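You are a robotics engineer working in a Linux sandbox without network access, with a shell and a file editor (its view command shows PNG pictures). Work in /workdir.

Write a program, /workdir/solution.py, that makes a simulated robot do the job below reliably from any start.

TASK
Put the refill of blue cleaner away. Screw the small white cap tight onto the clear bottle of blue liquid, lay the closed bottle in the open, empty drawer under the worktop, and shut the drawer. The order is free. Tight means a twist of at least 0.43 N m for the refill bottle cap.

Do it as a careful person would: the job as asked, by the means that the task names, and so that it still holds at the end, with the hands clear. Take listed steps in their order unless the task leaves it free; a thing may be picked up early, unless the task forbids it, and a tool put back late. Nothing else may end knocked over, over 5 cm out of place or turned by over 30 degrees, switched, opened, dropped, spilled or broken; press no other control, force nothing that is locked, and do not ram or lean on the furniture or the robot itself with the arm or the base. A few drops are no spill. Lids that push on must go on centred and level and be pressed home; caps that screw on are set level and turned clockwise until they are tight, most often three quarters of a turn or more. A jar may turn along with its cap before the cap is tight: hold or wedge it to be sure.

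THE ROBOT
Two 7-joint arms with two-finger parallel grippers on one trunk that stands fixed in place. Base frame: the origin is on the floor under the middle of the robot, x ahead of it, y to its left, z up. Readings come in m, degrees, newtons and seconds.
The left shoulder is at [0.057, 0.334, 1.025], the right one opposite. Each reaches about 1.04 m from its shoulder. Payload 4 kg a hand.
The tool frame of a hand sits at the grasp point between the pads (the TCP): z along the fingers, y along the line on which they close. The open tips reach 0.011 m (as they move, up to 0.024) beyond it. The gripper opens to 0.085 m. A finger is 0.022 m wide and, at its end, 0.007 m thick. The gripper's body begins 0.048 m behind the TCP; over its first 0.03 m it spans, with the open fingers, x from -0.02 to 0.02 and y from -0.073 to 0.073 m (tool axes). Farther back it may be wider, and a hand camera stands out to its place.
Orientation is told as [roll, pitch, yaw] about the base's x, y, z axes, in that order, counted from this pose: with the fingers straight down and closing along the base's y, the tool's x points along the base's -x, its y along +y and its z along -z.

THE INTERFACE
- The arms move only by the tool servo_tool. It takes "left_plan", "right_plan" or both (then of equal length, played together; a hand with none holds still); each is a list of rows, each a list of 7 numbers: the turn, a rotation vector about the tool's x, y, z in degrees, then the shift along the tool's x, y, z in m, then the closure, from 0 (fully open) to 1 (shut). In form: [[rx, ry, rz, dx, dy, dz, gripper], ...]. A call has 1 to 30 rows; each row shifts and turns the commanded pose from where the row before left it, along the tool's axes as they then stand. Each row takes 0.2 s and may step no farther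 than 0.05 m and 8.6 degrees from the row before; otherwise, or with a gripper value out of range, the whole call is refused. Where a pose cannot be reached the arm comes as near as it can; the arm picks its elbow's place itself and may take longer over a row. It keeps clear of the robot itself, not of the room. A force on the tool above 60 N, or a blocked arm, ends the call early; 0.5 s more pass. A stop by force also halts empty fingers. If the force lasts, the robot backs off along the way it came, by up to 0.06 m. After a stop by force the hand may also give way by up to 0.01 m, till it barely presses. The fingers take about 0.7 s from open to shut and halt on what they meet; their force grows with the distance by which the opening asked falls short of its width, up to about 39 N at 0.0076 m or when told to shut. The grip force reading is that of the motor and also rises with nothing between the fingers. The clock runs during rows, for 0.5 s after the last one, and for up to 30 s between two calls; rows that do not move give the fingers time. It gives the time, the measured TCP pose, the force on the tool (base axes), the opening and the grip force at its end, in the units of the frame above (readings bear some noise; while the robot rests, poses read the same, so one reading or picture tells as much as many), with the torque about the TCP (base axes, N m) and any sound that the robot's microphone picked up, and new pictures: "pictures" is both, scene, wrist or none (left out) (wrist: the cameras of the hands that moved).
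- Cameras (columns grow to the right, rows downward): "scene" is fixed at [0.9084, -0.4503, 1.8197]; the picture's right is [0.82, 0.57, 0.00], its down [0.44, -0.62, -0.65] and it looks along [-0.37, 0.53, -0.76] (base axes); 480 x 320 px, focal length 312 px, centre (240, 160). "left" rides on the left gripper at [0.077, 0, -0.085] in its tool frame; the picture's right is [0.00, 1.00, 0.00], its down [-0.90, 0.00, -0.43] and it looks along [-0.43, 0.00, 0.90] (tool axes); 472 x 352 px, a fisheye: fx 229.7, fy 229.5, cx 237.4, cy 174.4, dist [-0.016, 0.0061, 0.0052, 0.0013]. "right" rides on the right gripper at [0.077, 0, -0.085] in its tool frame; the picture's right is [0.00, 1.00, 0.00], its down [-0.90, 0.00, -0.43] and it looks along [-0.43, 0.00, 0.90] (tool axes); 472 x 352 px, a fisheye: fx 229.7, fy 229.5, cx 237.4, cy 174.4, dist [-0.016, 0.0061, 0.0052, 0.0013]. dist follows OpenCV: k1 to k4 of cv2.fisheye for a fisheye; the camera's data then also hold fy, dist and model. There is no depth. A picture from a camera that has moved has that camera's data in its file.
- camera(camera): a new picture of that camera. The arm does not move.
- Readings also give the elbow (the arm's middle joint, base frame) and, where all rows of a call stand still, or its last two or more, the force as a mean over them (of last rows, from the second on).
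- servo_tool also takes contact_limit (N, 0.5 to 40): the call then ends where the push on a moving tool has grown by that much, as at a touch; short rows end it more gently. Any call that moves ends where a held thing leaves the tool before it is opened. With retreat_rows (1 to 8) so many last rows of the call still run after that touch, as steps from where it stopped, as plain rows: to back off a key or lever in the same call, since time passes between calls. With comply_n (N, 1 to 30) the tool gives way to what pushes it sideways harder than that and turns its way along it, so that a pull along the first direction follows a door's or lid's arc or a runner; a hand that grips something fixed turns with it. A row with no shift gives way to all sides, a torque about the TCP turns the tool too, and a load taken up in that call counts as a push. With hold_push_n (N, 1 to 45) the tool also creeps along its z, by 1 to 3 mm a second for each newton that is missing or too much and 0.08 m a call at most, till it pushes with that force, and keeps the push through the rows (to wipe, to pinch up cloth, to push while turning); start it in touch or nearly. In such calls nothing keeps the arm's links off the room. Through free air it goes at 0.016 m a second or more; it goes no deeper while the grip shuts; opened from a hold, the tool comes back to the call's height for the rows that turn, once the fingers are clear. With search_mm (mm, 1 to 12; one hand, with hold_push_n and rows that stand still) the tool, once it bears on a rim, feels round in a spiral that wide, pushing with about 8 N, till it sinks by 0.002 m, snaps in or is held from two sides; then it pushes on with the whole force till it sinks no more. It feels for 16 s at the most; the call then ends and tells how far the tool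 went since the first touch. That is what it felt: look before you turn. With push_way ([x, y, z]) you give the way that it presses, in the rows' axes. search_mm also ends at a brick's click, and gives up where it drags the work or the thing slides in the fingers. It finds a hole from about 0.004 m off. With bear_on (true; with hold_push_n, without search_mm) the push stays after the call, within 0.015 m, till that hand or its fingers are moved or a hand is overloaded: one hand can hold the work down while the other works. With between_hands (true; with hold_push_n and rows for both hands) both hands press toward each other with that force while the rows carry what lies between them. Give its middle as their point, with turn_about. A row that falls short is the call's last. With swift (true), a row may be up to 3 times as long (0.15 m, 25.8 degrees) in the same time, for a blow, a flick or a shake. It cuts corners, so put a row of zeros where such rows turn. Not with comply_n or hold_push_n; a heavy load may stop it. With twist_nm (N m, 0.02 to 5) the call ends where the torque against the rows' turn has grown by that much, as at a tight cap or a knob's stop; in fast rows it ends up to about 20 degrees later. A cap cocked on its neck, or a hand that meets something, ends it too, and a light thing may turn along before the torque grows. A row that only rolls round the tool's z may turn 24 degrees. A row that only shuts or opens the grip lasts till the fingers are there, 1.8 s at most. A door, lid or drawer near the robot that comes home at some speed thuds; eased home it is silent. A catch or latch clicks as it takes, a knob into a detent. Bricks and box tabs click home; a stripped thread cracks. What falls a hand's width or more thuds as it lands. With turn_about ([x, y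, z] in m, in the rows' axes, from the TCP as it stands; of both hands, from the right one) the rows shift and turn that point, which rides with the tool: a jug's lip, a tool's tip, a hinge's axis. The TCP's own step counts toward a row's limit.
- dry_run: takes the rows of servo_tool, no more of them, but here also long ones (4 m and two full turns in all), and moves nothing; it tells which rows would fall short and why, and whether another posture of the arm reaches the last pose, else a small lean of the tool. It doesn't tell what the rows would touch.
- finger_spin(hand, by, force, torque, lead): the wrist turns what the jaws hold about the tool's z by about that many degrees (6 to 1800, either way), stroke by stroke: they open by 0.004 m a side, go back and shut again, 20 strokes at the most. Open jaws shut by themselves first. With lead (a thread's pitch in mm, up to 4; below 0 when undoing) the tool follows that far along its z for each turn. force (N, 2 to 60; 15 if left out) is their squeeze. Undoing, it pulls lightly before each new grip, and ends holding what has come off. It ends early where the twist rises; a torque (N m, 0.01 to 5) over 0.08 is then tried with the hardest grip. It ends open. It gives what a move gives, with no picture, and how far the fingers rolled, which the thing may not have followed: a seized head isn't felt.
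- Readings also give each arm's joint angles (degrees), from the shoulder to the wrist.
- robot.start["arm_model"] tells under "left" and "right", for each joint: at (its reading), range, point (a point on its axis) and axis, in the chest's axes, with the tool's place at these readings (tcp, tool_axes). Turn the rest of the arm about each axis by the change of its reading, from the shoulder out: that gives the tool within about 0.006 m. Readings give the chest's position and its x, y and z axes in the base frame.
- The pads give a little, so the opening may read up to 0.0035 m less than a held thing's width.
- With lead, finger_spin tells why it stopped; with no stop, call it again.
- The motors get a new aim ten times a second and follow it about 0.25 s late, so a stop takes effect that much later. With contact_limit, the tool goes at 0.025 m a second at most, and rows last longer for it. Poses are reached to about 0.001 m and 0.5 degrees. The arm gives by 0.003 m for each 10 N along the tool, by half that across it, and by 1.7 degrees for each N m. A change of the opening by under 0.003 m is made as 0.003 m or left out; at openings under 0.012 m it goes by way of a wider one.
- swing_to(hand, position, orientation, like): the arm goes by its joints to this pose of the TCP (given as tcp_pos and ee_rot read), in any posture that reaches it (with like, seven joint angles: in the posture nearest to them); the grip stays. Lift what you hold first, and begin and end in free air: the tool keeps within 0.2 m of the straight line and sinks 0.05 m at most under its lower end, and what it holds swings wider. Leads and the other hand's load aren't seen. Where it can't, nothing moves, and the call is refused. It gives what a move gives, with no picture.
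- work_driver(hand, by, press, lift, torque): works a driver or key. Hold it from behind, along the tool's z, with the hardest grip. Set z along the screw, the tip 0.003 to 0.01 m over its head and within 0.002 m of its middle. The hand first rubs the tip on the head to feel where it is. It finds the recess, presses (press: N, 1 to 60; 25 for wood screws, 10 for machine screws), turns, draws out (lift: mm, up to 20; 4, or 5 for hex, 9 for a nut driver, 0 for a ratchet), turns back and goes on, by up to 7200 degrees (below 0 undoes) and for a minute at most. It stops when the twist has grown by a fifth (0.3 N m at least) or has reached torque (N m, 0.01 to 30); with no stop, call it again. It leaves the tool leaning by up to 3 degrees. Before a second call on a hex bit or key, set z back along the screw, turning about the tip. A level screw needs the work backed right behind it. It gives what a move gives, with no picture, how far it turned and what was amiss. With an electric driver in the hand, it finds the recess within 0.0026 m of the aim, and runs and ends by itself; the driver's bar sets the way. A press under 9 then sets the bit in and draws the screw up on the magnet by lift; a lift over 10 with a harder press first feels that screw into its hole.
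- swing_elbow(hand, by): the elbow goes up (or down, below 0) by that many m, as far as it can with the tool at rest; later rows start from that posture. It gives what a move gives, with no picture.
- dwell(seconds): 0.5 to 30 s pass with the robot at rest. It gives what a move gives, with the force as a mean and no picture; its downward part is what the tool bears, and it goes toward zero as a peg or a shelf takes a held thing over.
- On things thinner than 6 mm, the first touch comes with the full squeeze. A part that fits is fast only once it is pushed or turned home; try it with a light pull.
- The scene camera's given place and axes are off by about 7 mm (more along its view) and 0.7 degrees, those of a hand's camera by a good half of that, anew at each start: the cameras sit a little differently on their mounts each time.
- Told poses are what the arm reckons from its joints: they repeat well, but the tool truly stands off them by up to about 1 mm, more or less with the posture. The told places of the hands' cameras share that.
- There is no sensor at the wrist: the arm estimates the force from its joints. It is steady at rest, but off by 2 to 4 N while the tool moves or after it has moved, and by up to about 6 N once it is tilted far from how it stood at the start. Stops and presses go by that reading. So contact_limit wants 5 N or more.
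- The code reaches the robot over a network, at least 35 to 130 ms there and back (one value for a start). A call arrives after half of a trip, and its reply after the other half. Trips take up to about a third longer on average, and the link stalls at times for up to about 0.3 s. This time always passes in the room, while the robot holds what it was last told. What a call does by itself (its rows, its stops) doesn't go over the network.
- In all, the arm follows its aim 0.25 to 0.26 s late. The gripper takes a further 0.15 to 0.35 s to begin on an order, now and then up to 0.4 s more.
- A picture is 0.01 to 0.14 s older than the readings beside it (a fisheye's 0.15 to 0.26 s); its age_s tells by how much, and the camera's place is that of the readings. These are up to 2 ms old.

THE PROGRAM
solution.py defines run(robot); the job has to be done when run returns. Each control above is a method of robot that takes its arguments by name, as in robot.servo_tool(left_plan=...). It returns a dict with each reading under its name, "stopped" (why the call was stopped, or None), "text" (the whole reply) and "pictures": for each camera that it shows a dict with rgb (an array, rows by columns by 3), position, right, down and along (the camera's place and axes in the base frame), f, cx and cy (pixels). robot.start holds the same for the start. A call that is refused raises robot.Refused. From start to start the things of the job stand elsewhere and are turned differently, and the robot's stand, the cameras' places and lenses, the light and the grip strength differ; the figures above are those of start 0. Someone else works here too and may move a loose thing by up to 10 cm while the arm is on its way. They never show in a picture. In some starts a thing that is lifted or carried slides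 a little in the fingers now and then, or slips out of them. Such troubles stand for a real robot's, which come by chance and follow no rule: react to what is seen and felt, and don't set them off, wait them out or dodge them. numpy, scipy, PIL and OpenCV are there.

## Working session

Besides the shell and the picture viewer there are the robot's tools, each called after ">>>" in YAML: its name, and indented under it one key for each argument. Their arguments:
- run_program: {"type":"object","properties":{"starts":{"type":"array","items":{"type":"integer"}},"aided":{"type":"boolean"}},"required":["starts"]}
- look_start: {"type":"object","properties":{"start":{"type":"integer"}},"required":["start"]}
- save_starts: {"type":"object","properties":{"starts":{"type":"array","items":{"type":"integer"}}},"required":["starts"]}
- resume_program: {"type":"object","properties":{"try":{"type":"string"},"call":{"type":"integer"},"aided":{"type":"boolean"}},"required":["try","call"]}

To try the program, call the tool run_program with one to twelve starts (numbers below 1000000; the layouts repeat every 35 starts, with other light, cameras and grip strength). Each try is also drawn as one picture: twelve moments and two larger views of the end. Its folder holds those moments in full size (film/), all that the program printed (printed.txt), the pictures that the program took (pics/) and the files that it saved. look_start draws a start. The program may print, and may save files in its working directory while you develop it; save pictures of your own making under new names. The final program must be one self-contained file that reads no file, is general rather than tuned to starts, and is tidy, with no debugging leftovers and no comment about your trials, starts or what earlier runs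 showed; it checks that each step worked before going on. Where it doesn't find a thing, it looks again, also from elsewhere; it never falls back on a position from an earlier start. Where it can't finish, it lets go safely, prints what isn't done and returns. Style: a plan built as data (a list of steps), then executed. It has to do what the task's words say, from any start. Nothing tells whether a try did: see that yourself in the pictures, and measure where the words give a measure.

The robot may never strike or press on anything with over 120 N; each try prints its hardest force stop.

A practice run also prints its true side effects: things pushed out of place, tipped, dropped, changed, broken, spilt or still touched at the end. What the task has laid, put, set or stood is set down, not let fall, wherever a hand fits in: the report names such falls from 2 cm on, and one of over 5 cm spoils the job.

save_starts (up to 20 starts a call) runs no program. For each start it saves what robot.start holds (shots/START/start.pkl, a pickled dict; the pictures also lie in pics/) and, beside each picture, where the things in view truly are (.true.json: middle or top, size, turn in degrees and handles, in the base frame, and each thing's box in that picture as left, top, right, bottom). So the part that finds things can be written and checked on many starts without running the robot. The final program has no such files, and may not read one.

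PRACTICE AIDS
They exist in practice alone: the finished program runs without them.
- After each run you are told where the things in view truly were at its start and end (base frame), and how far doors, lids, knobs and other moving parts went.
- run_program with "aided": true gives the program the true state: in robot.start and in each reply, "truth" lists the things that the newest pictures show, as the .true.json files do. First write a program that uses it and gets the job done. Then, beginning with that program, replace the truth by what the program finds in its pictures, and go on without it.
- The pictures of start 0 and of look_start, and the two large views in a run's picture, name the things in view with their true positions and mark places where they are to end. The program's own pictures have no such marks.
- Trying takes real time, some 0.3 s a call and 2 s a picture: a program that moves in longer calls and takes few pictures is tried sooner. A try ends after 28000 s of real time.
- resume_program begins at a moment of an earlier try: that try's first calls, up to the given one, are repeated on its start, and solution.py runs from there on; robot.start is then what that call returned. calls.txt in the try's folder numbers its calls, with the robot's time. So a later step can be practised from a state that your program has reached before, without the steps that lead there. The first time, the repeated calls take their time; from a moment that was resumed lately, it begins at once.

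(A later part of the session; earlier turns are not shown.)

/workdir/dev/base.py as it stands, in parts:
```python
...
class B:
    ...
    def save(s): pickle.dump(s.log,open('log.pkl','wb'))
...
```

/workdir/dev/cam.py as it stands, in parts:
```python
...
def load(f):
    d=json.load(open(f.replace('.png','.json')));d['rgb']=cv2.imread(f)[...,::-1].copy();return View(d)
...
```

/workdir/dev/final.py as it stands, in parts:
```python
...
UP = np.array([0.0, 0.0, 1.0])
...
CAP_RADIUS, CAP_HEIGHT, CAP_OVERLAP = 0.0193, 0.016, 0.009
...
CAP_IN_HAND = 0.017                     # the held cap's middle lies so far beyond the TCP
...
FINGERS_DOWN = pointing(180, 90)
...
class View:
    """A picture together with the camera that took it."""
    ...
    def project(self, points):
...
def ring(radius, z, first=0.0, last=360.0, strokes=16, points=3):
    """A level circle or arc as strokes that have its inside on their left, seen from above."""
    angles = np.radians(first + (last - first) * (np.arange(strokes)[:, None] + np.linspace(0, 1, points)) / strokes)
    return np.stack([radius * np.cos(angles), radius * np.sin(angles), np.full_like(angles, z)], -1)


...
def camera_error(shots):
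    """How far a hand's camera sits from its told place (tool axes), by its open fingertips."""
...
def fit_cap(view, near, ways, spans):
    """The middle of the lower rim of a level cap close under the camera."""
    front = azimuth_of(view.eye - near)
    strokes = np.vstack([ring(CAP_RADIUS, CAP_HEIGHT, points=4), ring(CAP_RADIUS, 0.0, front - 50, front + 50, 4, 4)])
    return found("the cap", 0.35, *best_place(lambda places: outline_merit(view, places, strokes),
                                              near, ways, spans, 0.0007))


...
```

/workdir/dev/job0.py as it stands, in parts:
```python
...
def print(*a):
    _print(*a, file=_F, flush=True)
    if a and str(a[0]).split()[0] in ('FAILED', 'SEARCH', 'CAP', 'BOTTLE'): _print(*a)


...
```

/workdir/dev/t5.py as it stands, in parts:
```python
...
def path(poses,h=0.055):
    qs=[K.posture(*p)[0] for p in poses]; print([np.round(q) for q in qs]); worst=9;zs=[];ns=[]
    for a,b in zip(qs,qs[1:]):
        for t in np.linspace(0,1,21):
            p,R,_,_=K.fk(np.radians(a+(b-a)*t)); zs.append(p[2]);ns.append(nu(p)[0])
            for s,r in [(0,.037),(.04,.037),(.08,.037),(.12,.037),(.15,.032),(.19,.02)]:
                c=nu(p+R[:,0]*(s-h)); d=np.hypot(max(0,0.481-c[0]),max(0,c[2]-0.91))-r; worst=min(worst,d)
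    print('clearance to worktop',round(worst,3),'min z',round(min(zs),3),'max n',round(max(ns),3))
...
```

>>> run_program:
  starts: [20,21,22,23,24,25,26,27,28,29]

```text
start 20: the program ran to its end; ended at 244 s after 116 calls; force stops 0; side effects: none; picture: runs/046_start20/film.png
truly, at the start (base frame, m): refill bottle middle [0.747, 0.069, 1.006], turned 15.0 degrees; second sink unit drawer inside top [0.669, -0.045, 0.622], turned -45.0 degrees; second sink unit drawer middle [0.623, -0.091, 0.643], slid to 0.4 (shut 0.0, open 0.475); refill bottle cap middle [0.604, 0.222, 0.918], turned 45.0 degrees; tea mug middle [0.501, 0.458, 0.957], turned -125.0 degrees
truly, at the end (base frame, m): refill bottle middle [0.9, 0.189, 0.658], turned -45.0 degrees; second sink unit drawer middle [0.906, 0.191, 0.643], slid to -0.0 (shut 0.0, open 0.475); tea mug middle [0.501, 0.458, 0.957], turned -125.0 degrees; soap pump middle [0.578, 0.621, 1.045], slid to -0.0 (shut 0.0, open 0.013); nail brush middle [0.709, 0.397, 0.927], turned 25.0 degrees
truly, parts that move: second sink unit drawer slides from 0 (shut) to 475 (open) mm: 400 at the start, -0 to 400 on the way, -0 at the end; soap pump slides from 0 (shut) to 13 (open) mm: -0 at the start, -0 to -0 on the way, -0 at the end; top sink unit drawer slides from 0 (shut) to 475 (open) mm: 0 at the start, 0 to 0 on the way, 0 at the end
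The bottle is capped and lies in the shut drawer.

start 21: the program ran to its end; ended at 235 s after 113 calls; force stops 0; side effects: none; picture: runs/046_start21/film.png
truly, at the start (base frame, m): refill bottle middle [0.663, 0.152, 1.006], turned -166.0 degrees; second sink unit drawer inside top [0.634, -0.081, 0.622], turned -45.0 degrees; second sink unit drawer middle [0.588, -0.127, 0.643], slid to 0.4 (shut 0.0, open 0.475); soap pump middle [0.543, 0.586, 1.045], slid to -0.0 (shut 0.0, open 0.013); tap spout middle [0.46, 0.884, 1.182], turned to 0.0 degrees (shut 0.0, open 60.0); tea mug middle [0.465, 0.423, 0.957], turned -125.0 degrees
truly, at the end (base frame, m): refill bottle middle [0.847, 0.139, 0.658], turned 135.0 degrees; second sink unit drawer middle [0.87, 0.156, 0.643], slid to -0.0 (shut 0.0, open 0.475); tea mug middle [0.465, 0.423, 0.957], turned -125.0 degrees; soap pump middle [0.543, 0.586, 1.045], slid to -0.0 (shut 0.0, open 0.013); nail brush middle [0.663, 0.423, 0.927], turned 25.0 degrees
truly, parts that move: second sink unit drawer slides from 0 (shut) to 475 (open) mm: 400 at the start, -0 to 400 on the way, -0 at the end; soap pump slides from 0 (shut) to 13 (open) mm: -0 at the start, -0 to -0 on the way, -0 at the end; tap spout turns from 0 (shut) to 60 (open) degrees: 0 at the start, 0 to 0 on the way, 0 at the end; top sink unit drawer slides from 0 (shut) to 475 (open) mm: 0 at the start, 0 to 0 on the way, 0 at the end; third sink unit drawer slides from 0 (shut) to 475 (open) mm: 0 at the start, 0 to 0 on the way, 0 at the end
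The bottle is capped and lies in the shut drawer.

start 22: the program ran to its end; ended at 231 s after 113 calls; force stops 0; side effects: none; picture: runs/046_start22/film.png
truly, at the start (base frame, m): refill bottle middle [0.771, 0.114, 1.006], turned -46.0 degrees; second sink unit drawer inside top [0.598, -0.045, 0.622], turned -45.0 degrees; second sink unit drawer middle [0.552, -0.091, 0.643], slid to 0.4 (shut 0.0, open 0.475); refill bottle cap middle [0.535, 0.271, 0.918], turned 45.0 degrees; tea mug middle [0.43, 0.458, 0.957], turned -125.0 degrees
truly, at the end (base frame, m): refill bottle middle [0.821, 0.168, 0.658], turned -45.0 degrees; second sink unit drawer middle [0.835, 0.191, 0.643], slid to -0.0 (shut 0.0, open 0.475); tea mug middle [0.43, 0.458, 0.957], turned -125.0 degrees; soap pump middle [0.507, 0.621, 1.045], slid to -0.0 (shut 0.0, open 0.013); nail brush middle [0.639, 0.447, 0.927], turned 25.0 degrees
truly, parts that move: second sink unit drawer slides from 0 (shut) to 475 (open) mm: 400 at the start, -0 to 400 on the way, -0 at the end; top sink unit drawer slides from 0 (shut) to 475 (open) mm: 0 at the start, 0 to 0 on the way, 0 at the end; soap pump slides from 0 (shut) to 13 (open) mm: -0 at the start, -0 to -0 on the way, -0 at the end
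The bottle is capped and lies in the shut drawer.

start 23: the program ran to its end; ended at 246 s after 120 calls; force stops 0; side effects: none; picture: runs/046_start23/film.png
truly, at the start (base frame, m): refill bottle middle [0.769, 0.05, 1.006], turned -158.0 degrees; second sink unit drawer inside top [0.669, -0.116, 0.622], turned -45.0 degrees; second sink unit drawer middle [0.623, -0.162, 0.643], slid to 0.4 (shut 0.0, open 0.475); refill bottle cap middle [0.598, 0.208, 0.918], turned 45.0 degrees; tea mug middle [0.501, 0.387, 0.957], turned -125.0 degrees
truly, at the end (base frame, m): refill bottle middle [0.884, 0.12, 0.658], turned 136.0 degrees; second sink unit drawer middle [0.906, 0.121, 0.643], slid to -0.0 (shut 0.0, open 0.475); tea mug middle [0.501, 0.387, 0.957], turned -125.0 degrees; soap pump middle [0.578, 0.551, 1.045], slid to -0.0 (shut 0.0, open 0.013); nail brush middle [0.702, 0.384, 0.927], turned 25.0 degrees
truly, parts that move: second sink unit drawer slides from 0 (shut) to 475 (open) mm: 400 at the start, -0 to 400 on the way, -0 at the end; soap pump slides from 0 (shut) to 13 (open) mm: -0 at the start, -0 to -0 on the way, -0 at the end; top sink unit drawer slides from 0 (shut) to 475 (open) mm: 0 at the start, 0 to 0 on the way, 0 at the end; third sink unit drawer slides from 0 (shut) to 475 (open) mm: 0 at the start, 0 to 0 on the way, 0 at the end
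The bottle is capped and lies in the shut drawer.

start 24: the program ran to its end; ended at 247 s after 123 calls; force stops 0; side effects: none; picture: runs/046_start24/film.png
truly, at the start (base frame, m): refill bottle middle [0.822, -0.047, 1.006], turned -122.0 degrees; second sink unit drawer inside top [0.634, -0.081, 0.622], turned -45.0 degrees; second sink unit drawer middle [0.588, -0.127, 0.643], slid to 0.4 (shut 0.0, open 0.475); refill bottle cap middle [0.544, 0.162, 0.918], turned 45.0 degrees
truly, at the end (base frame, m): refill bottle middle [0.848, 0.146, 0.658], turned -46.0 degrees; second sink unit drawer middle [0.87, 0.156, 0.643], slid to -0.0 (shut 0.0, open 0.475); tea mug middle [0.465, 0.423, 0.957], turned -125.0 degrees; soap pump middle [0.543, 0.586, 1.045], slid to -0.0 (shut 0.0, open 0.013); nail brush middle [0.648, 0.337, 0.927], turned 25.0 degrees
truly, parts that move: second sink unit drawer slides from 0 (shut) to 475 (open) mm: 400 at the start, -0 to 400 on the way, -0 at the end; soap pump slides from 0 (shut) to 13 (open) mm: -0 at the start, -0 to -0 on the way, -0 at the end; top sink unit drawer slides from 0 (shut) to 475 (open) mm: 0 at the start, 0 to 0 on the way, 0 at the end; third sink unit drawer slides from 0 (shut) to 475 (open) mm: 0 at the start, 0 to 0 on the way, 0 at the end
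The bottle is capped and lies in the shut drawer.

start 25: the program ran to its end; ended at 273 s after 137 calls; force stops 0; side effects: none; picture: runs/046_start25/film.png
truly, at the start (base frame, m): refill bottle middle [0.935, 0.062, 1.006], turned 20.0 degrees; second sink unit drawer inside top [0.74, -0.116, 0.622], turned -45.0 degrees; second sink unit drawer middle [0.694, -0.162, 0.643], slid to 0.4 (shut 0.0, open 0.475); refill bottle cap middle [0.675, 0.201, 0.918], turned 45.0 degrees; tea mug middle [0.571, 0.387, 0.957], turned -125.0 degrees
truly, at the end (base frame, m): refill bottle middle [0.949, 0.099, 0.658], turned 134.0 degrees; second sink unit drawer middle [0.976, 0.121, 0.643], slid to -0.0 (shut 0.0, open 0.475); tea mug middle [0.571, 0.387, 0.957], turned -125.0 degrees; soap pump middle [0.649, 0.551, 1.045], slid to -0.0 (shut 0.0, open 0.013); nail brush middle [0.78, 0.377, 0.927], turned 25.0 degrees
truly, parts that move: second sink unit drawer slides from 0 (shut) to 475 (open) mm: 400 at the start, -0 to 400 on the way, -0 at the end; soap pump slides from 0 (shut) to 13 (open) mm: -0 at the start, -0 to -0 on the way, -0 at the end; top sink unit drawer slides from 0 (shut) to 475 (open) mm: 0 at the start, 0 to 0 on the way, 0 at the end; third sink unit drawer slides from 0 (shut) to 475 (open) mm: 0 at the start, 0 to 0 on the way, 0 at the end
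Could not set the cap on the neck: the left hand met nothing where it should have.
The bottle is capped and lies in the shut drawer.

start 26: the program ran to its end; ended at 238 s after 119 calls; force stops 0; side effects: none; picture: runs/046_start26/film.png
truly, at the start (base frame, m): refill bottle middle [0.792, 0.066, 1.006], turned -12.0 degrees; second sink unit drawer inside top [0.669, -0.045, 0.622], turned -45.0 degrees; second sink unit drawer middle [0.623, -0.091, 0.643], slid to 0.4 (shut 0.0, open 0.475); tea mug middle [0.501, 0.458, 0.957], turned -125.0 degrees
truly, at the end (base frame, m): refill bottle middle [0.896, 0.171, 0.658], turned -45.0 degrees; second sink unit drawer middle [0.906, 0.191, 0.643], slid to -0.0 (shut 0.0, open 0.475); tea mug middle [0.501, 0.458, 0.957], turned -125.0 degrees; soap pump middle [0.578, 0.621, 1.045], slid to -0.0 (shut 0.0, open 0.013); nail brush middle [0.795, 0.362, 0.927], turned 25.0 degrees
truly, parts that move: second sink unit drawer slides from 0 (shut) to 475 (open) mm: 400 at the start, -0 to 400 on the way, -0 at the end; top sink unit drawer slides from 0 (shut) to 475 (open) mm: 0 at the start, 0 to 0 on the way, 0 at the end; soap pump slides from 0 (shut) to 13 (open) mm: -0 at the start, -0 to -0 on the way, -0 at the end; third sink unit drawer slides from 0 (shut) to 475 (open) mm: 0 at the start, 0 to 0 on the way, 0 at the end
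The bottle is capped and lies in the shut drawer.

start 27: the program ran to its end; ended at 233 s after 120 calls; force stops 0; side effects: none; picture: runs/046_start27/film.png
truly, at the start (base frame, m): refill bottle middle [0.735, 0.107, 1.006], turned 6.0 degrees; second sink unit drawer inside top [0.669, -0.045, 0.622], turned -45.0 degrees; second sink unit drawer middle [0.623, -0.091, 0.643], slid to 0.4 (shut 0.0, open 0.475); tea mug middle [0.501, 0.458, 0.957], turned -125.0 degrees
truly, at the end (base frame, m): refill bottle middle [0.9, 0.169, 0.658], turned -45.0 degrees; second sink unit drawer middle [0.906, 0.191, 0.643], slid to -0.0 (shut 0.0, open 0.475); tea mug middle [0.501, 0.458, 0.957], turned -125.0 degrees; soap pump middle [0.578, 0.621, 1.045], slid to -0.0 (shut 0.0, open 0.013); nail brush middle [0.78, 0.377, 0.927], turned 25.0 degrees
truly, parts that move: second sink unit drawer slides from 0 (shut) to 475 (open) mm: 400 at the start, -0 to 400 on the way, -0 at the end; top sink unit drawer slides from 0 (shut) to 475 (open) mm: 0 at the start, 0 to 0 on the way, 0 at the end; soap pump slides from 0 (shut) to 13 (open) mm: -0 at the start, -0 to -0 on the way, -0 at the end; third sink unit drawer slides from 0 (shut) to 475 (open) mm: 0 at the start, 0 to 0 on the way, 0 at the end
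The bottle is capped and lies in the shut drawer.

start 28: the program ran to its end; ended at 232 s after 115 calls; force stops 0; side effects: none; picture: runs/046_start28/film.png
truly, at the start (base frame, m): refill bottle middle [0.832, 0.075, 1.006], turned -156.0 degrees; second sink unit drawer inside top [0.634, -0.081, 0.622], turned -45.0 degrees; second sink unit drawer middle [0.588, -0.127, 0.643], slid to 0.4 (shut 0.0, open 0.475); refill bottle cap middle [0.623, 0.183, 0.918], turned 45.0 degrees; tea mug middle [0.465, 0.423, 0.957], turned -125.0 degrees
truly, at the end (base frame, m): refill bottle middle [0.85, 0.148, 0.658], turned 137.0 degrees; second sink unit drawer middle [0.87, 0.156, 0.643], slid to -0.0 (shut 0.0, open 0.475); tea mug middle [0.465, 0.423, 0.957], turned -125.0 degrees; soap pump middle [0.543, 0.586, 1.045], slid to -0.0 (shut 0.0, open 0.013); nail brush middle [0.728, 0.358, 0.927], turned 25.0 degrees
truly, parts that move: second sink unit drawer slides from 0 (shut) to 475 (open) mm: 400 at the start, -0 to 400 on the way, -0 at the end; soap pump slides from 0 (shut) to 13 (open) mm: -0 at the start, -0 to -0 on the way, -0 at the end; top sink unit drawer slides from 0 (shut) to 475 (open) mm: 0 at the start, 0 to 0 on the way, 0 at the end; third sink unit drawer slides from 0 (shut) to 475 (open) mm: 0 at the start, 0 to 0 on the way, 0 at the end
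The bottle is capped and lies in the shut drawer.

start 29: the program ran to its end; ended at 240 s after 122 calls; force stops 0; side effects: none; picture: runs/046_start29/film.png
truly, at the start (base frame, m): refill bottle middle [0.718, 0.039, 1.006], turned -100.0 degrees; second sink unit drawer inside top [0.598, -0.045, 0.622], turned -45.0 degrees; second sink unit drawer middle [0.552, -0.091, 0.643], slid to 0.4 (shut 0.0, open 0.475); refill bottle cap middle [0.591, 0.215, 0.918], turned 45.0 degrees; tea mug middle [0.43, 0.458, 0.957], turned -125.0 degrees
truly, at the end (base frame, m): refill bottle middle [0.822, 0.193, 0.658], turned -44.0 degrees; second sink unit drawer middle [0.835, 0.191, 0.643], slid to -0.0 (shut 0.0, open 0.475); tea mug middle [0.43, 0.458, 0.957], turned -125.0 degrees; soap pump middle [0.507, 0.621, 1.045], slid to -0.0 (shut 0.0, open 0.013); nail brush middle [0.696, 0.39, 0.927], turned 25.0 degrees
truly, parts that move: second sink unit drawer slides from 0 (shut) to 475 (open) mm: 400 at the start, -0 to 400 on the way, -0 at the end; top sink unit drawer slides from 0 (shut) to 475 (open) mm: 0 at the start, 0 to 0 on the way, 0 at the end; soap pump slides from 0 (shut) to 13 (open) mm: -0 at the start, -0 to -0 on the way, -0 at the end; third sink unit drawer slides from 0 (shut) to 475 (open) mm: 0 at the start, 0 to 0 on the way, 0 at the end
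The bottle is capped and lies in the shut drawer.
```

View /workdir/runs/046_start25/film.png

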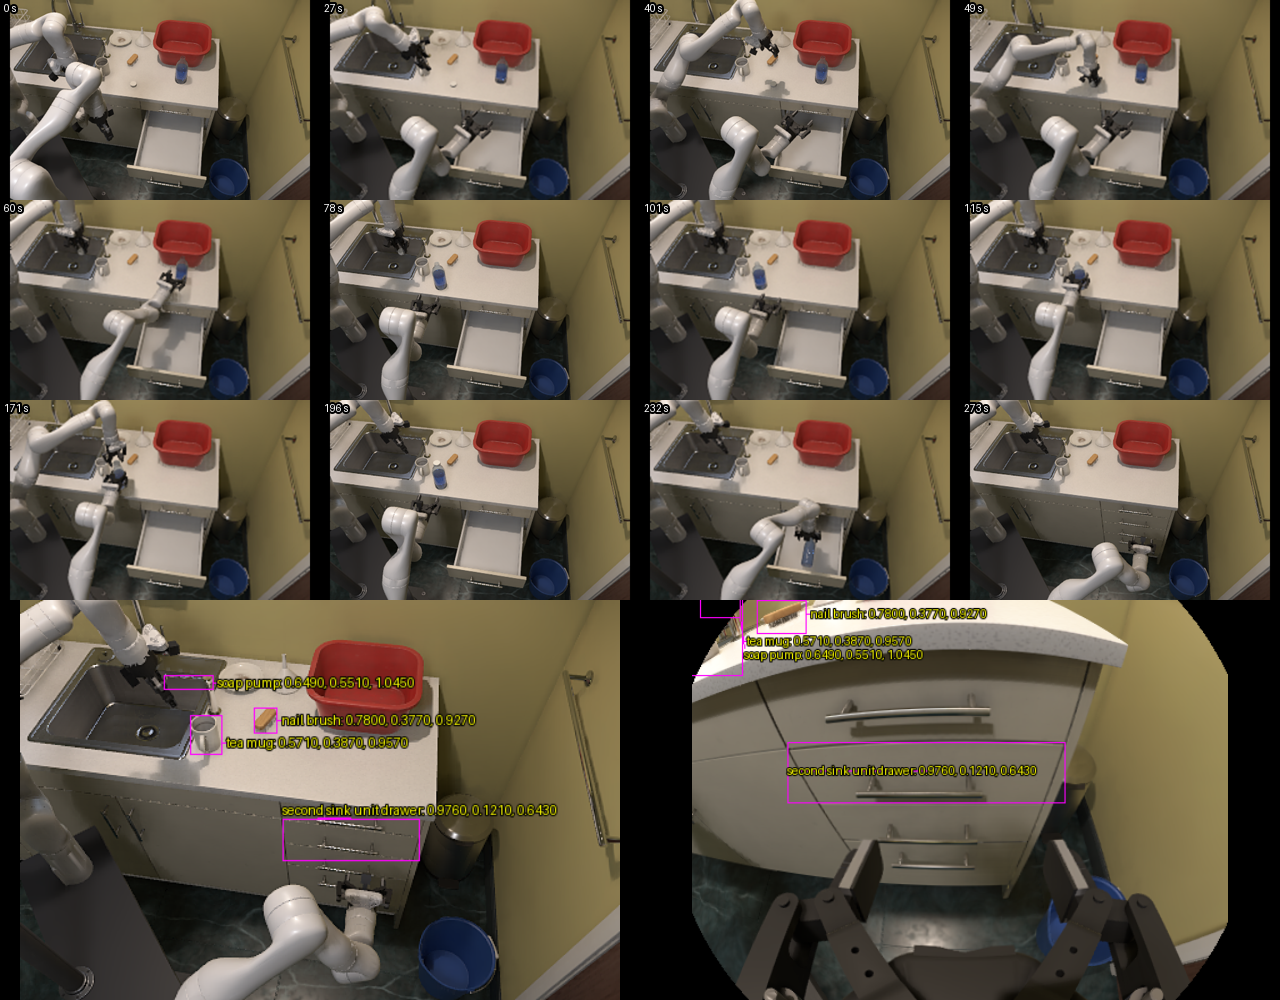

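```bash
cd /workdir/runs/046_start25 && ls . pics film && cut -c1-260 calls.txt | sed -n 45,110p
```

```text
.:
calls.txt
film
film.png
pics
printed.txt
solution.py

film:
00_0s.png
01_27s.png
02_40s.png
03_49s.png
04_60s.png
05_78s.png
06_101s.png
07_115s.png
08_171s.png
09_196s.png
10_232s.png
11_273s.png

pics:
000_left.json
000_left.png
000_right.json
000_right.png
000_scene.json
000_scene.png
003_left.json
003_left.png
004_right.json
004_right.png
009_right.json
009_right.png
011_left.json
011_left.png
012_scene.json
012_scene.png
013_right.json
013_right.png
015_right.json
015_right.png
019_left.json
019_left.png
020_scene.json
020_scene.png
021_right.json
021_right.png
023_left.json
023_left.png
024_scene.json
024_scene.png
025_right.json
025_right.png
027_left.json
027_left.png
028_scene.json
028_scene.png
029_right.json
029_right.png
038_scene.json
038_scene.png
039_right.json
039_right.png
041_right.json
041_right.png
043_right.json
043_right.png
056_scene.json
056_scene.png
057_right.json
057_right.png
059_right.json
059_right.png
061_right.json
061_right.png
067_left.json
067_left.png
085_scene.json
085_scene.png
086_right.json
086_right.png
088_right.json
088_right.png
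090_right.json
090_right.png
096_left.json
096_left.png
100_left.json
100_left.png
101_left.json
101_left.png
126_scene.json
126_scene.png
127_right.json
127_right.png
129_right.json
129_right.png
131_right.json
131_right.png
149_right.json
149_right.png
45 76.5 s servo_tool
46 77.7 s servo_tool
47 77.8 s camera
48 78.0 s camera
49 79.2 s servo_tool
50 79.4 s camera
51 80.9 s servo_tool
52 81.0 s camera
53 82.1 s servo_tool
54 83.7 s servo_tool
55 85.8 s servo_tool
56 88.4 s servo_tool
57 88.5 s camera
58 89.6 s servo_tool
59 92.2 s servo_tool
60 93.3 s servo_tool
61 95.3 s servo_tool
62 96.7 s servo_tool
63 98.1 s servo_tool
64 99.8 s servo_tool
65 101.2 s servo_tool
66 102.6 s servo_tool
67 104.2 s servo_tool
68 105.8 s servo_tool
69 107.3 s servo_tool
70 108.9 s servo_tool
71 109.0 s camera
72 109.2 s camera
73 110.4 s servo_tool
74 110.5 s camera
75 112.0 s servo_tool
76 112.1 s camera
77 113.2 s servo_tool
78 114.8 s servo_tool
79 117.0 s servo_tool
80 119.7 s servo_tool
81 119.8 s camera
82 121.1 s servo_tool
83 123.6 s servo_tool
84 123.7 s camera
85 123.9 s camera
86 125.3 s servo_tool
87 126.1 s servo_tool
88 127.1 s servo_tool
89 129.1 s servo_tool
90 130.3 s servo_tool
91 171.2 s finger_spin
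92 172.8 s servo_tool
93 174.3 s servo_tool
94 175.9 s servo_tool
95 176.7 s servo_tool
96 177.6 s servo_tool
97 178.5 s servo_tool
98 179.3 s servo_tool
99 180.2 s servo_tool
100 181.7 s servo_tool
101 183.3 s servo_tool
102 191.3 s swing_to
103 193.2 s servo_tool
104 194.9 s servo_tool
105 196.1 s servo_tool
106 196.2 s camera
107 196.4 s camera
108 197.7 s servo_tool
109 197.9 s camera
110 199.5 s servo_tool
```

```bash
cd /workdir/runs/046_start25 && python - <<'E'
import cv2, numpy as np, json
names=['061_right','067_left','086_right','090_right','096_left','100_left']
ims=[]
for n in names:
    im=cv2.imread(f'pics/{n}.png'); im=cv2.resize(im,None,fx=1.3,fy=1.3,interpolation=cv2.INTER_CUBIC)
    cv2.putText(im,n,(5,20),0,0.7,(0,255,255),2); ims.append(im)
    j=json.load(open(f'pics/{n}.json')); print(n,{k:np.round(j[k],4).tolist() for k in ('position','right','down','along')})
cv2.imwrite('/workdir/dev/m1.png',np.vstack([np.hstack(ims[:3]),np.hstack(ims[3:])]))
E
cat printed.txt; sed -n 1,45p calls.txt | tr '\n' ';'
```

```text
061_right {'position': [0.4934, 0.121, 1.0941], 'right': [0.7209, -0.693, 0.0008], 'down': [-0.2967, -0.3097, -0.9034], 'along': [0.6263, 0.651, -0.4289]}
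067_left {'position': [0.5363, 0.2122, 1.2348], 'right': [-0.3587, 0.9334, -0.001], 'down': [0.8429, 0.3244, 0.4294], 'along': [0.4011, 0.1532, -0.9032]}
086_right {'position': [0.4104, 0.0336, 1.1261], 'right': [0.7218, -0.6921, 0.0013], 'down': [-0.2973, -0.3118, -0.9024], 'along': [0.625, 0.6509, -0.4309]}
090_right {'position': [0.4925, 0.1211, 1.0924], 'right': [0.722, -0.6919, 0.0011], 'down': [-0.2973, -0.3117, -0.9024], 'along': [0.6247, 0.6512, -0.4309]}
096_left {'position': [0.5369, 0.2149, 1.2342], 'right': [-0.356, 0.9345, -0.0051], 'down': [0.8434, 0.3236, 0.4289], 'along': [0.4026, 0.1483, -0.9033]}
100_left {'position': [0.536, 0.2148, 1.1964], 'right': [-0.356, 0.9345, -0.0066], 'down': [0.8415, 0.3235, 0.4327], 'along': [0.4065, 0.1484, -0.9016]}
Could not set the cap on the neck: the left hand met nothing where it should have.
The bottle is capped and lies in the shut drawer.
1 8.0 s swing_to;2 8.1 s camera;3 8.8 s camera;4 18.1 s swing_to;5 26.5 s swing_to;6 26.7 s camera;7 27.6 s swing_to;8 27.7 s camera;9 27.8 s camera;10 28.0 s camera;11 28.8 s servo_tool;12 29.0 s camera;13 29.8 s servo_tool;14 39.3 s swing_to;15 39.4 s camera;16 39.6 s camera;17 39.7 s camera;18 41.6 s servo_tool;19 41.7 s camera;20 42.0 s camera;21 42.2 s camera;22 43.3 s servo_tool;23 43.4 s camera;24 43.8 s camera;25 43.9 s camera;26 45.2 s servo_tool;27 47.2 s servo_tool;28 49.3 s servo_tool;29 51.6 s servo_tool;30 54.0 s servo_tool;31 55.2 s servo_tool;32 55.3 s camera;33 55.5 s camera;34 57.7 s servo_tool;35 57.8 s camera;36 59.3 s servo_tool;37 59.4 s camera;38 60.5 s servo_tool;39 62.1 s servo_tool;40 64.6 s servo_tool;41 67.0 s servo_tool;42 71.0 s servo_tool;43 73.7 s servo_tool;44 74.9 s servo_tool;45 76.5 s servo_tool;
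```

View /workdir/dev/m1.png

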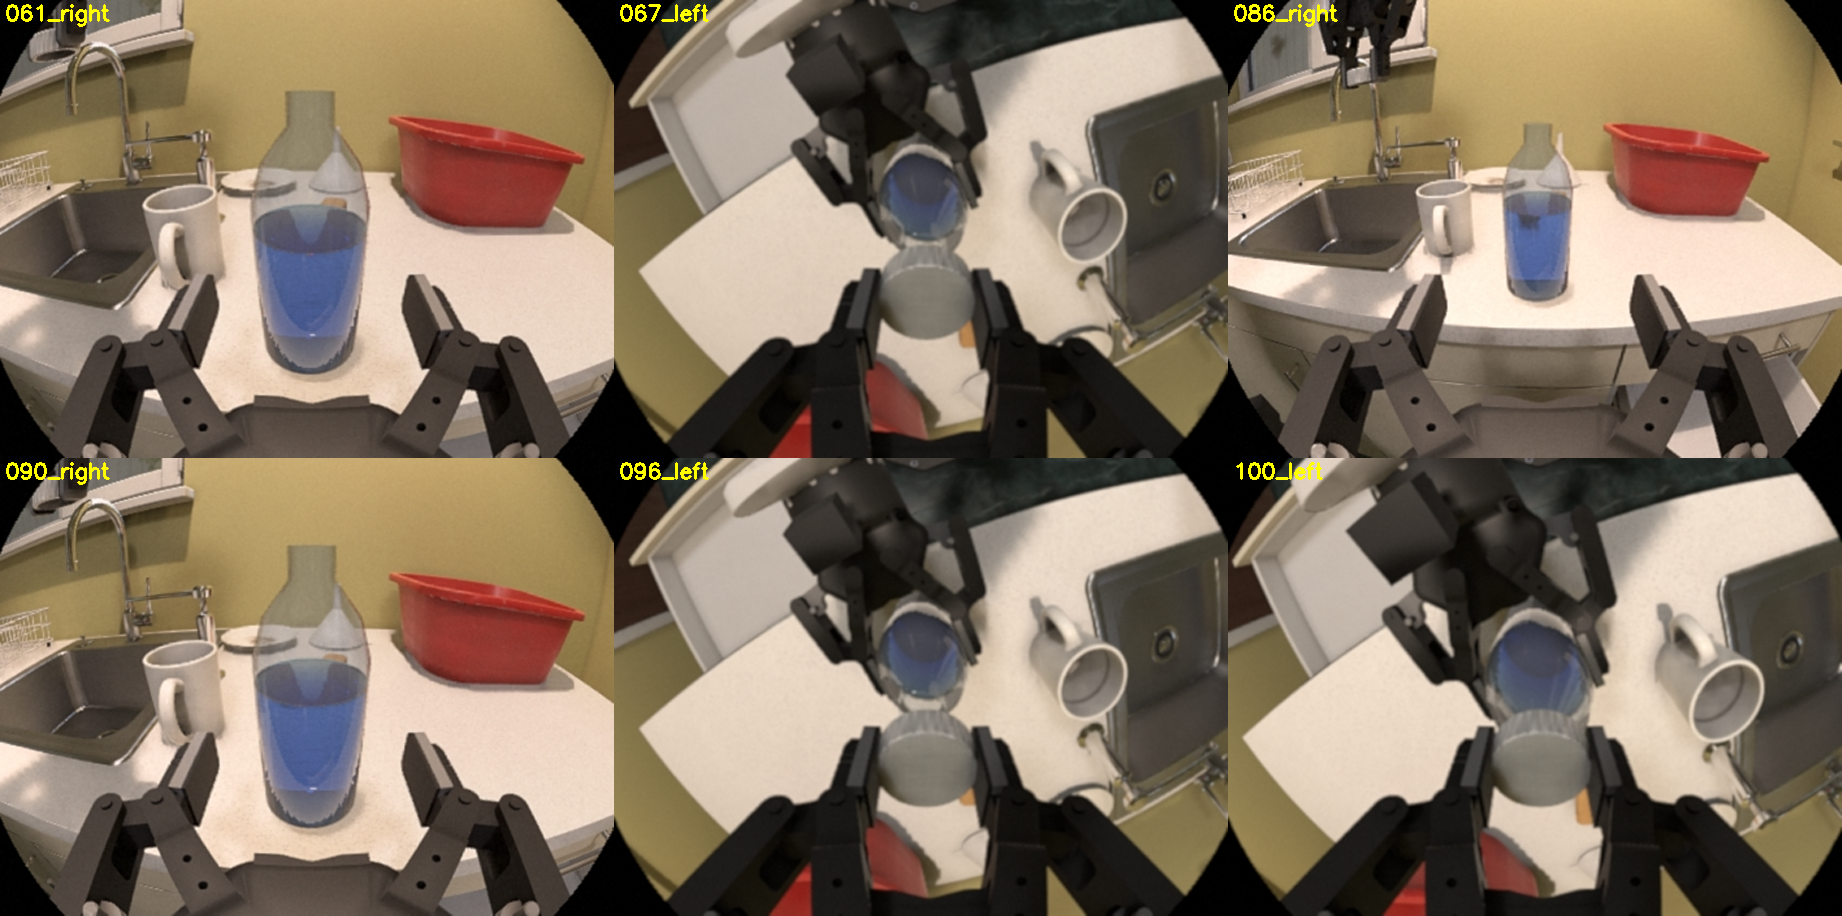

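```bash
cd /workdir && cat dev/shim.py; cat > dev/chk25.py <<'E'
import sys, json, cv2, numpy as np
sys.path.insert(0,'/workdir/dev')
from final import *
from PIL import Image
run=sys.argv[1]
def pic(n):
    j=json.load(open(f'{run}/pics/{n}.json')); j['rgb']=np.array(Image.open(f'{run}/pics/{n}.png').convert('RGB')); return j
j0=pic('000_left')
C=np.array([[0,1,0],[-0.9026,0,-0.4305],[-0.4305,0,0.9026]]).T
def pose(j):
    A=np.column_stack([j['right'],j['down'],j['along']])
    A0=np.column_stack([j0['right'],j0['down'],j0['along']])
    Cc=FINGERS_DOWN.T@A0
    R=A@Cc.T
    return np.array(j['position'])-R@np.array([0.077,0,-0.085]),R
shots=[]
for n in sys.argv[2].split(','):
    j=pic(n); shots.append((View(j),*pose(j)))
err=camera_error(shots); print('err',err)
out=[]
for n in sys.argv[3].split(','):
    j=pic(n); p,R=pose(j); v=View(j,R@err)
    near=p+CAP_IN_HAND*R[:,2]-CAP_HEIGHT/2*UP
    c=fit_cap(v,near,R.T,[0.008,0.002,0.009])
    print(n,'tcp',p.round(4),'cap',c.round(4),'in tool',((c-near)@R).round(4))
    im=cv2.resize(j['rgb'][150:300,160:320],None,fx=4,fy=4,interpolation=cv2.INTER_CUBIC).copy()
    for z in (0,CAP_HEIGHT):
        for q in v.project(c+ring(CAP_RADIUS,z).reshape(-1,3)):
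            cv2.circle(im,(int((q[0]-160+.5)*4),int((q[1]-150+.5)*4)),1,(255,0,0) if z else (0,255,0),-1)
    out.append(im)
Image.fromarray(np.hstack(out)).save('/workdir/dev/m1.png')
E
python dev/chk25.py runs/046_start25 019_left,023_left,027_left 067_left,096_left,100_left
```

```text
# ======== practice-only logging ========
import pickle as _pk, traceback as _tb, time as _tm
_F = open('details.txt', 'w'); _T = {}; _DATA = []; _J = []
def _log(*a): print(*a, file=_F, flush=True)
def _note(r):
    for t in r.get('truth', []) or []: _T[t['name']] = t
def _r(v, n=1): return np.round(np.array(v, float) * 1000, n).tolist()
class _Robot:
    def __init__(self, robot): self._r = robot; self.start = robot.start; self.Refused = robot.Refused; _note(robot.start); self.n = 0
    def __getattr__(self, name):
        f = getattr(self._r, name)
        def g(**k):
            self.n += 1
            try: r = f(**k)
            except self.Refused as e: _log('  #%d REFUSED' % self.n, name, e); raise
            _note(r)
            if name == 'camera':
                cam = k['camera']; d = dict(r['pictures'][cam]); d['rgb'] = cv2.imencode('.png', d['rgb'])[1]
                arm = _J[0].left if cam == 'left' else _J[0].right
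                fr = [x.name for x in _tb.extract_stack()[:-1] if x.name not in ('look', 'w', 'run', '_run', 'scene')][-2:]
                _DATA.append(dict(tag=cam + ':' + '/'.join(fr), n=self.n, cam=cam, pic=d, T=dict(_T), seen=[t['name'] for t in r.get('truth', []) or []], place=arm.place, axes=arm.axes, err=arm.camera_error))
            else:
                side = k.get('hand') or ('left' if 'left_plan' in k else 'right')
                ex = {a: b for a, b in r.items() if a in ('stopped', 'heard', 'fingers rolled', 'strokes') and b}
                opt = {a: b for a, b in k.items() if a in ('contact_limit', 'search_mm', 'by')}
                _log('  #%d %.0fs' % (self.n, r['time_s']), name[:5], side, opt or '', _r(r[side + '_tcp_pos'], 0), 'w', _r(r[side + '_width']), 'F', np.round(r[side + '_ft_force']).tolist(), 'Tz', r[side + '_torque'][2], 'g', r[side + '_finger_force'], 'j7', r[side + '_joint angles'][6], str(ex)[:200] if ex else '')
            return r
        return g
_found = found
def found(thing, least, place, merit):
    fn = [x.name for x in _tb.extract_stack()][-3:-1]
    t = _T.get({'the cap': 'refill bottle cap', 'the bottle': 'refill bottle', 'the open drawer': 'second sink unit drawer'}.get(thing))
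    e = ''
    if t:
        c = np.array(t['centre']) - {'the cap': 0.008, 'the bottle': 0.096}.get(thing, 0) * UP
        if 'drawer' in thing: c = at_height(c - 0.209 * heading(45), 0)
        e = 'err %s tilt %s' % (_r([(place - c) @ heading(45), (place - c) @ heading(-45), (place - c)[2]]), t.get('tilt'))
    _log('FOUND' if merit >= least else 'MISSED', '/'.join(fn), 'merit %.2f' % merit, _r(place, 0), e)
    return _found(thing, least, place, merit)
_arrive = Arm.arrive
def _ar(self, place, axes, stopped):
    a = np.degrees(Rotation.from_matrix(self.axes.T @ axes).magnitude()); d = np.linalg.norm(self.place - place) * 1000
    if a > 2.5 or d > 4: _log('OFF', self.side, [x.name for x in _tb.extract_stack()][-4:-1], '%.1f deg %.1f mm' % (a, d))
    _arrive(self, place, axes, stopped)
Arm.arrive = _ar
_lies = Job.lies_in_drawer
def _w(name):
    f = getattr(Job, name)
    def w(self, *a):
        _log('==', name, 'attempt', self.attempt)
        try: return f(self, *a)
        except Exception as e: _log('SETBACK', name, repr(e)); raise
    return w
PLAN = [Step(s.aim, _w(s.action.__name__), s.done) for s in PLAN]
for _n in ('regroup', 'put_cap_down', 'make_room'): setattr(Job, _n, _w(_n))
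_init = Job.__init__
def _i(self, robot): _init(self, robot); _J.append(self)
Job.__init__ = _i
_run = run
def run(robot):
    try: _run(_Robot(robot))
    finally:
        _log('END', 'yaw', _J[0].yaw, 'cam', _r(_J[0].left.camera_error), _r(_J[0].right.camera_error), 'cpu %.0f' % _tm.process_time())
        _pk.dump(_DATA, open('data.pkl', 'wb'))
err [-0.00116667 -0.00116667  0.00616667]
067_left tcp [0.608  0.2398 1.1496] cap [0.6103 0.2409 1.122 ] in tool [-0.0026  0.0002  0.0027]
096_left tcp [0.6088 0.2419 1.149 ] cap [0.6092 0.2419 1.1284] in tool [-0.0005 -0.0001 -0.0044]
100_left tcp [0.6082 0.2419 1.1115] cap [0.6087 0.2418 1.0911] in tool [-0.0004 -0.0001 -0.0046]
```

View /workdir/dev/m1.png

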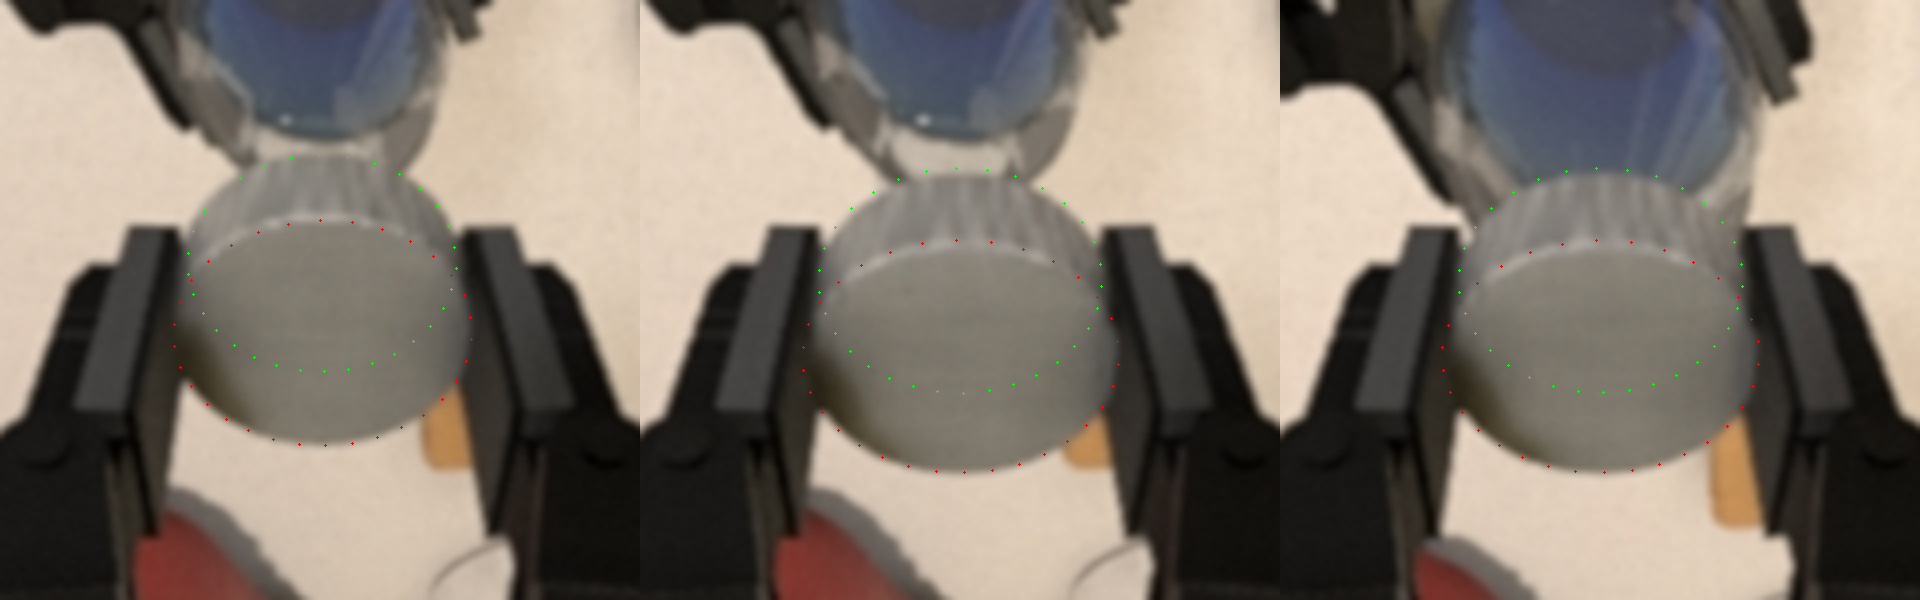

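```bash
cd /workdir && cat dev/final.py dev/shim.py > solution.py
```

```text
(no output)
```

>>> run_program:
  starts: [25]
  aided: true

```text
start 25: the program ran to its end; ended at 255 s after 112 calls; force stops 0; side effects: none; picture: runs/047_start25/film.png
truly, at the start (base frame, m): refill bottle middle [0.935, 0.062, 1.006], turned 20.0 degrees; second sink unit drawer inside top [0.74, -0.116, 0.622], turned -45.0 degrees; second sink unit drawer middle [0.694, -0.162, 0.643], slid to 0.4 (shut 0.0, open 0.475); refill bottle cap middle [0.675, 0.201, 0.918], turned 45.0 degrees; tea mug middle [0.571, 0.387, 0.957], turned -125.0 degrees
truly, at the end (base frame, m): refill bottle middle [0.946, 0.118, 0.658], turned -44.0 degrees; second sink unit drawer middle [0.976, 0.121, 0.643], slid to -0.0 (shut 0.0, open 0.475); tea mug middle [0.571, 0.387, 0.957], turned -125.0 degrees; soap pump middle [0.649, 0.551, 1.045], slid to -0.0 (shut 0.0, open 0.013); nail brush middle [0.78, 0.377, 0.927], turned 25.0 degrees
truly, parts that move: second sink unit drawer slides from 0 (shut) to 475 (open) mm: 400 at the start, -0 to 400 on the way, -0 at the end; soap pump slides from 0 (shut) to 13 (open) mm: -0 at the start, -0 to -0 on the way, -0 at the end; top sink unit drawer slides from 0 (shut) to 475 (open) mm: 0 at the start, 0 to 0 on the way, 0 at the end; third sink unit drawer slides from 0 (shut) to 475 (open) mm: 0 at the start, 0 to 0 on the way, 0 at the end
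The bottle is capped and lies in the shut drawer.
```

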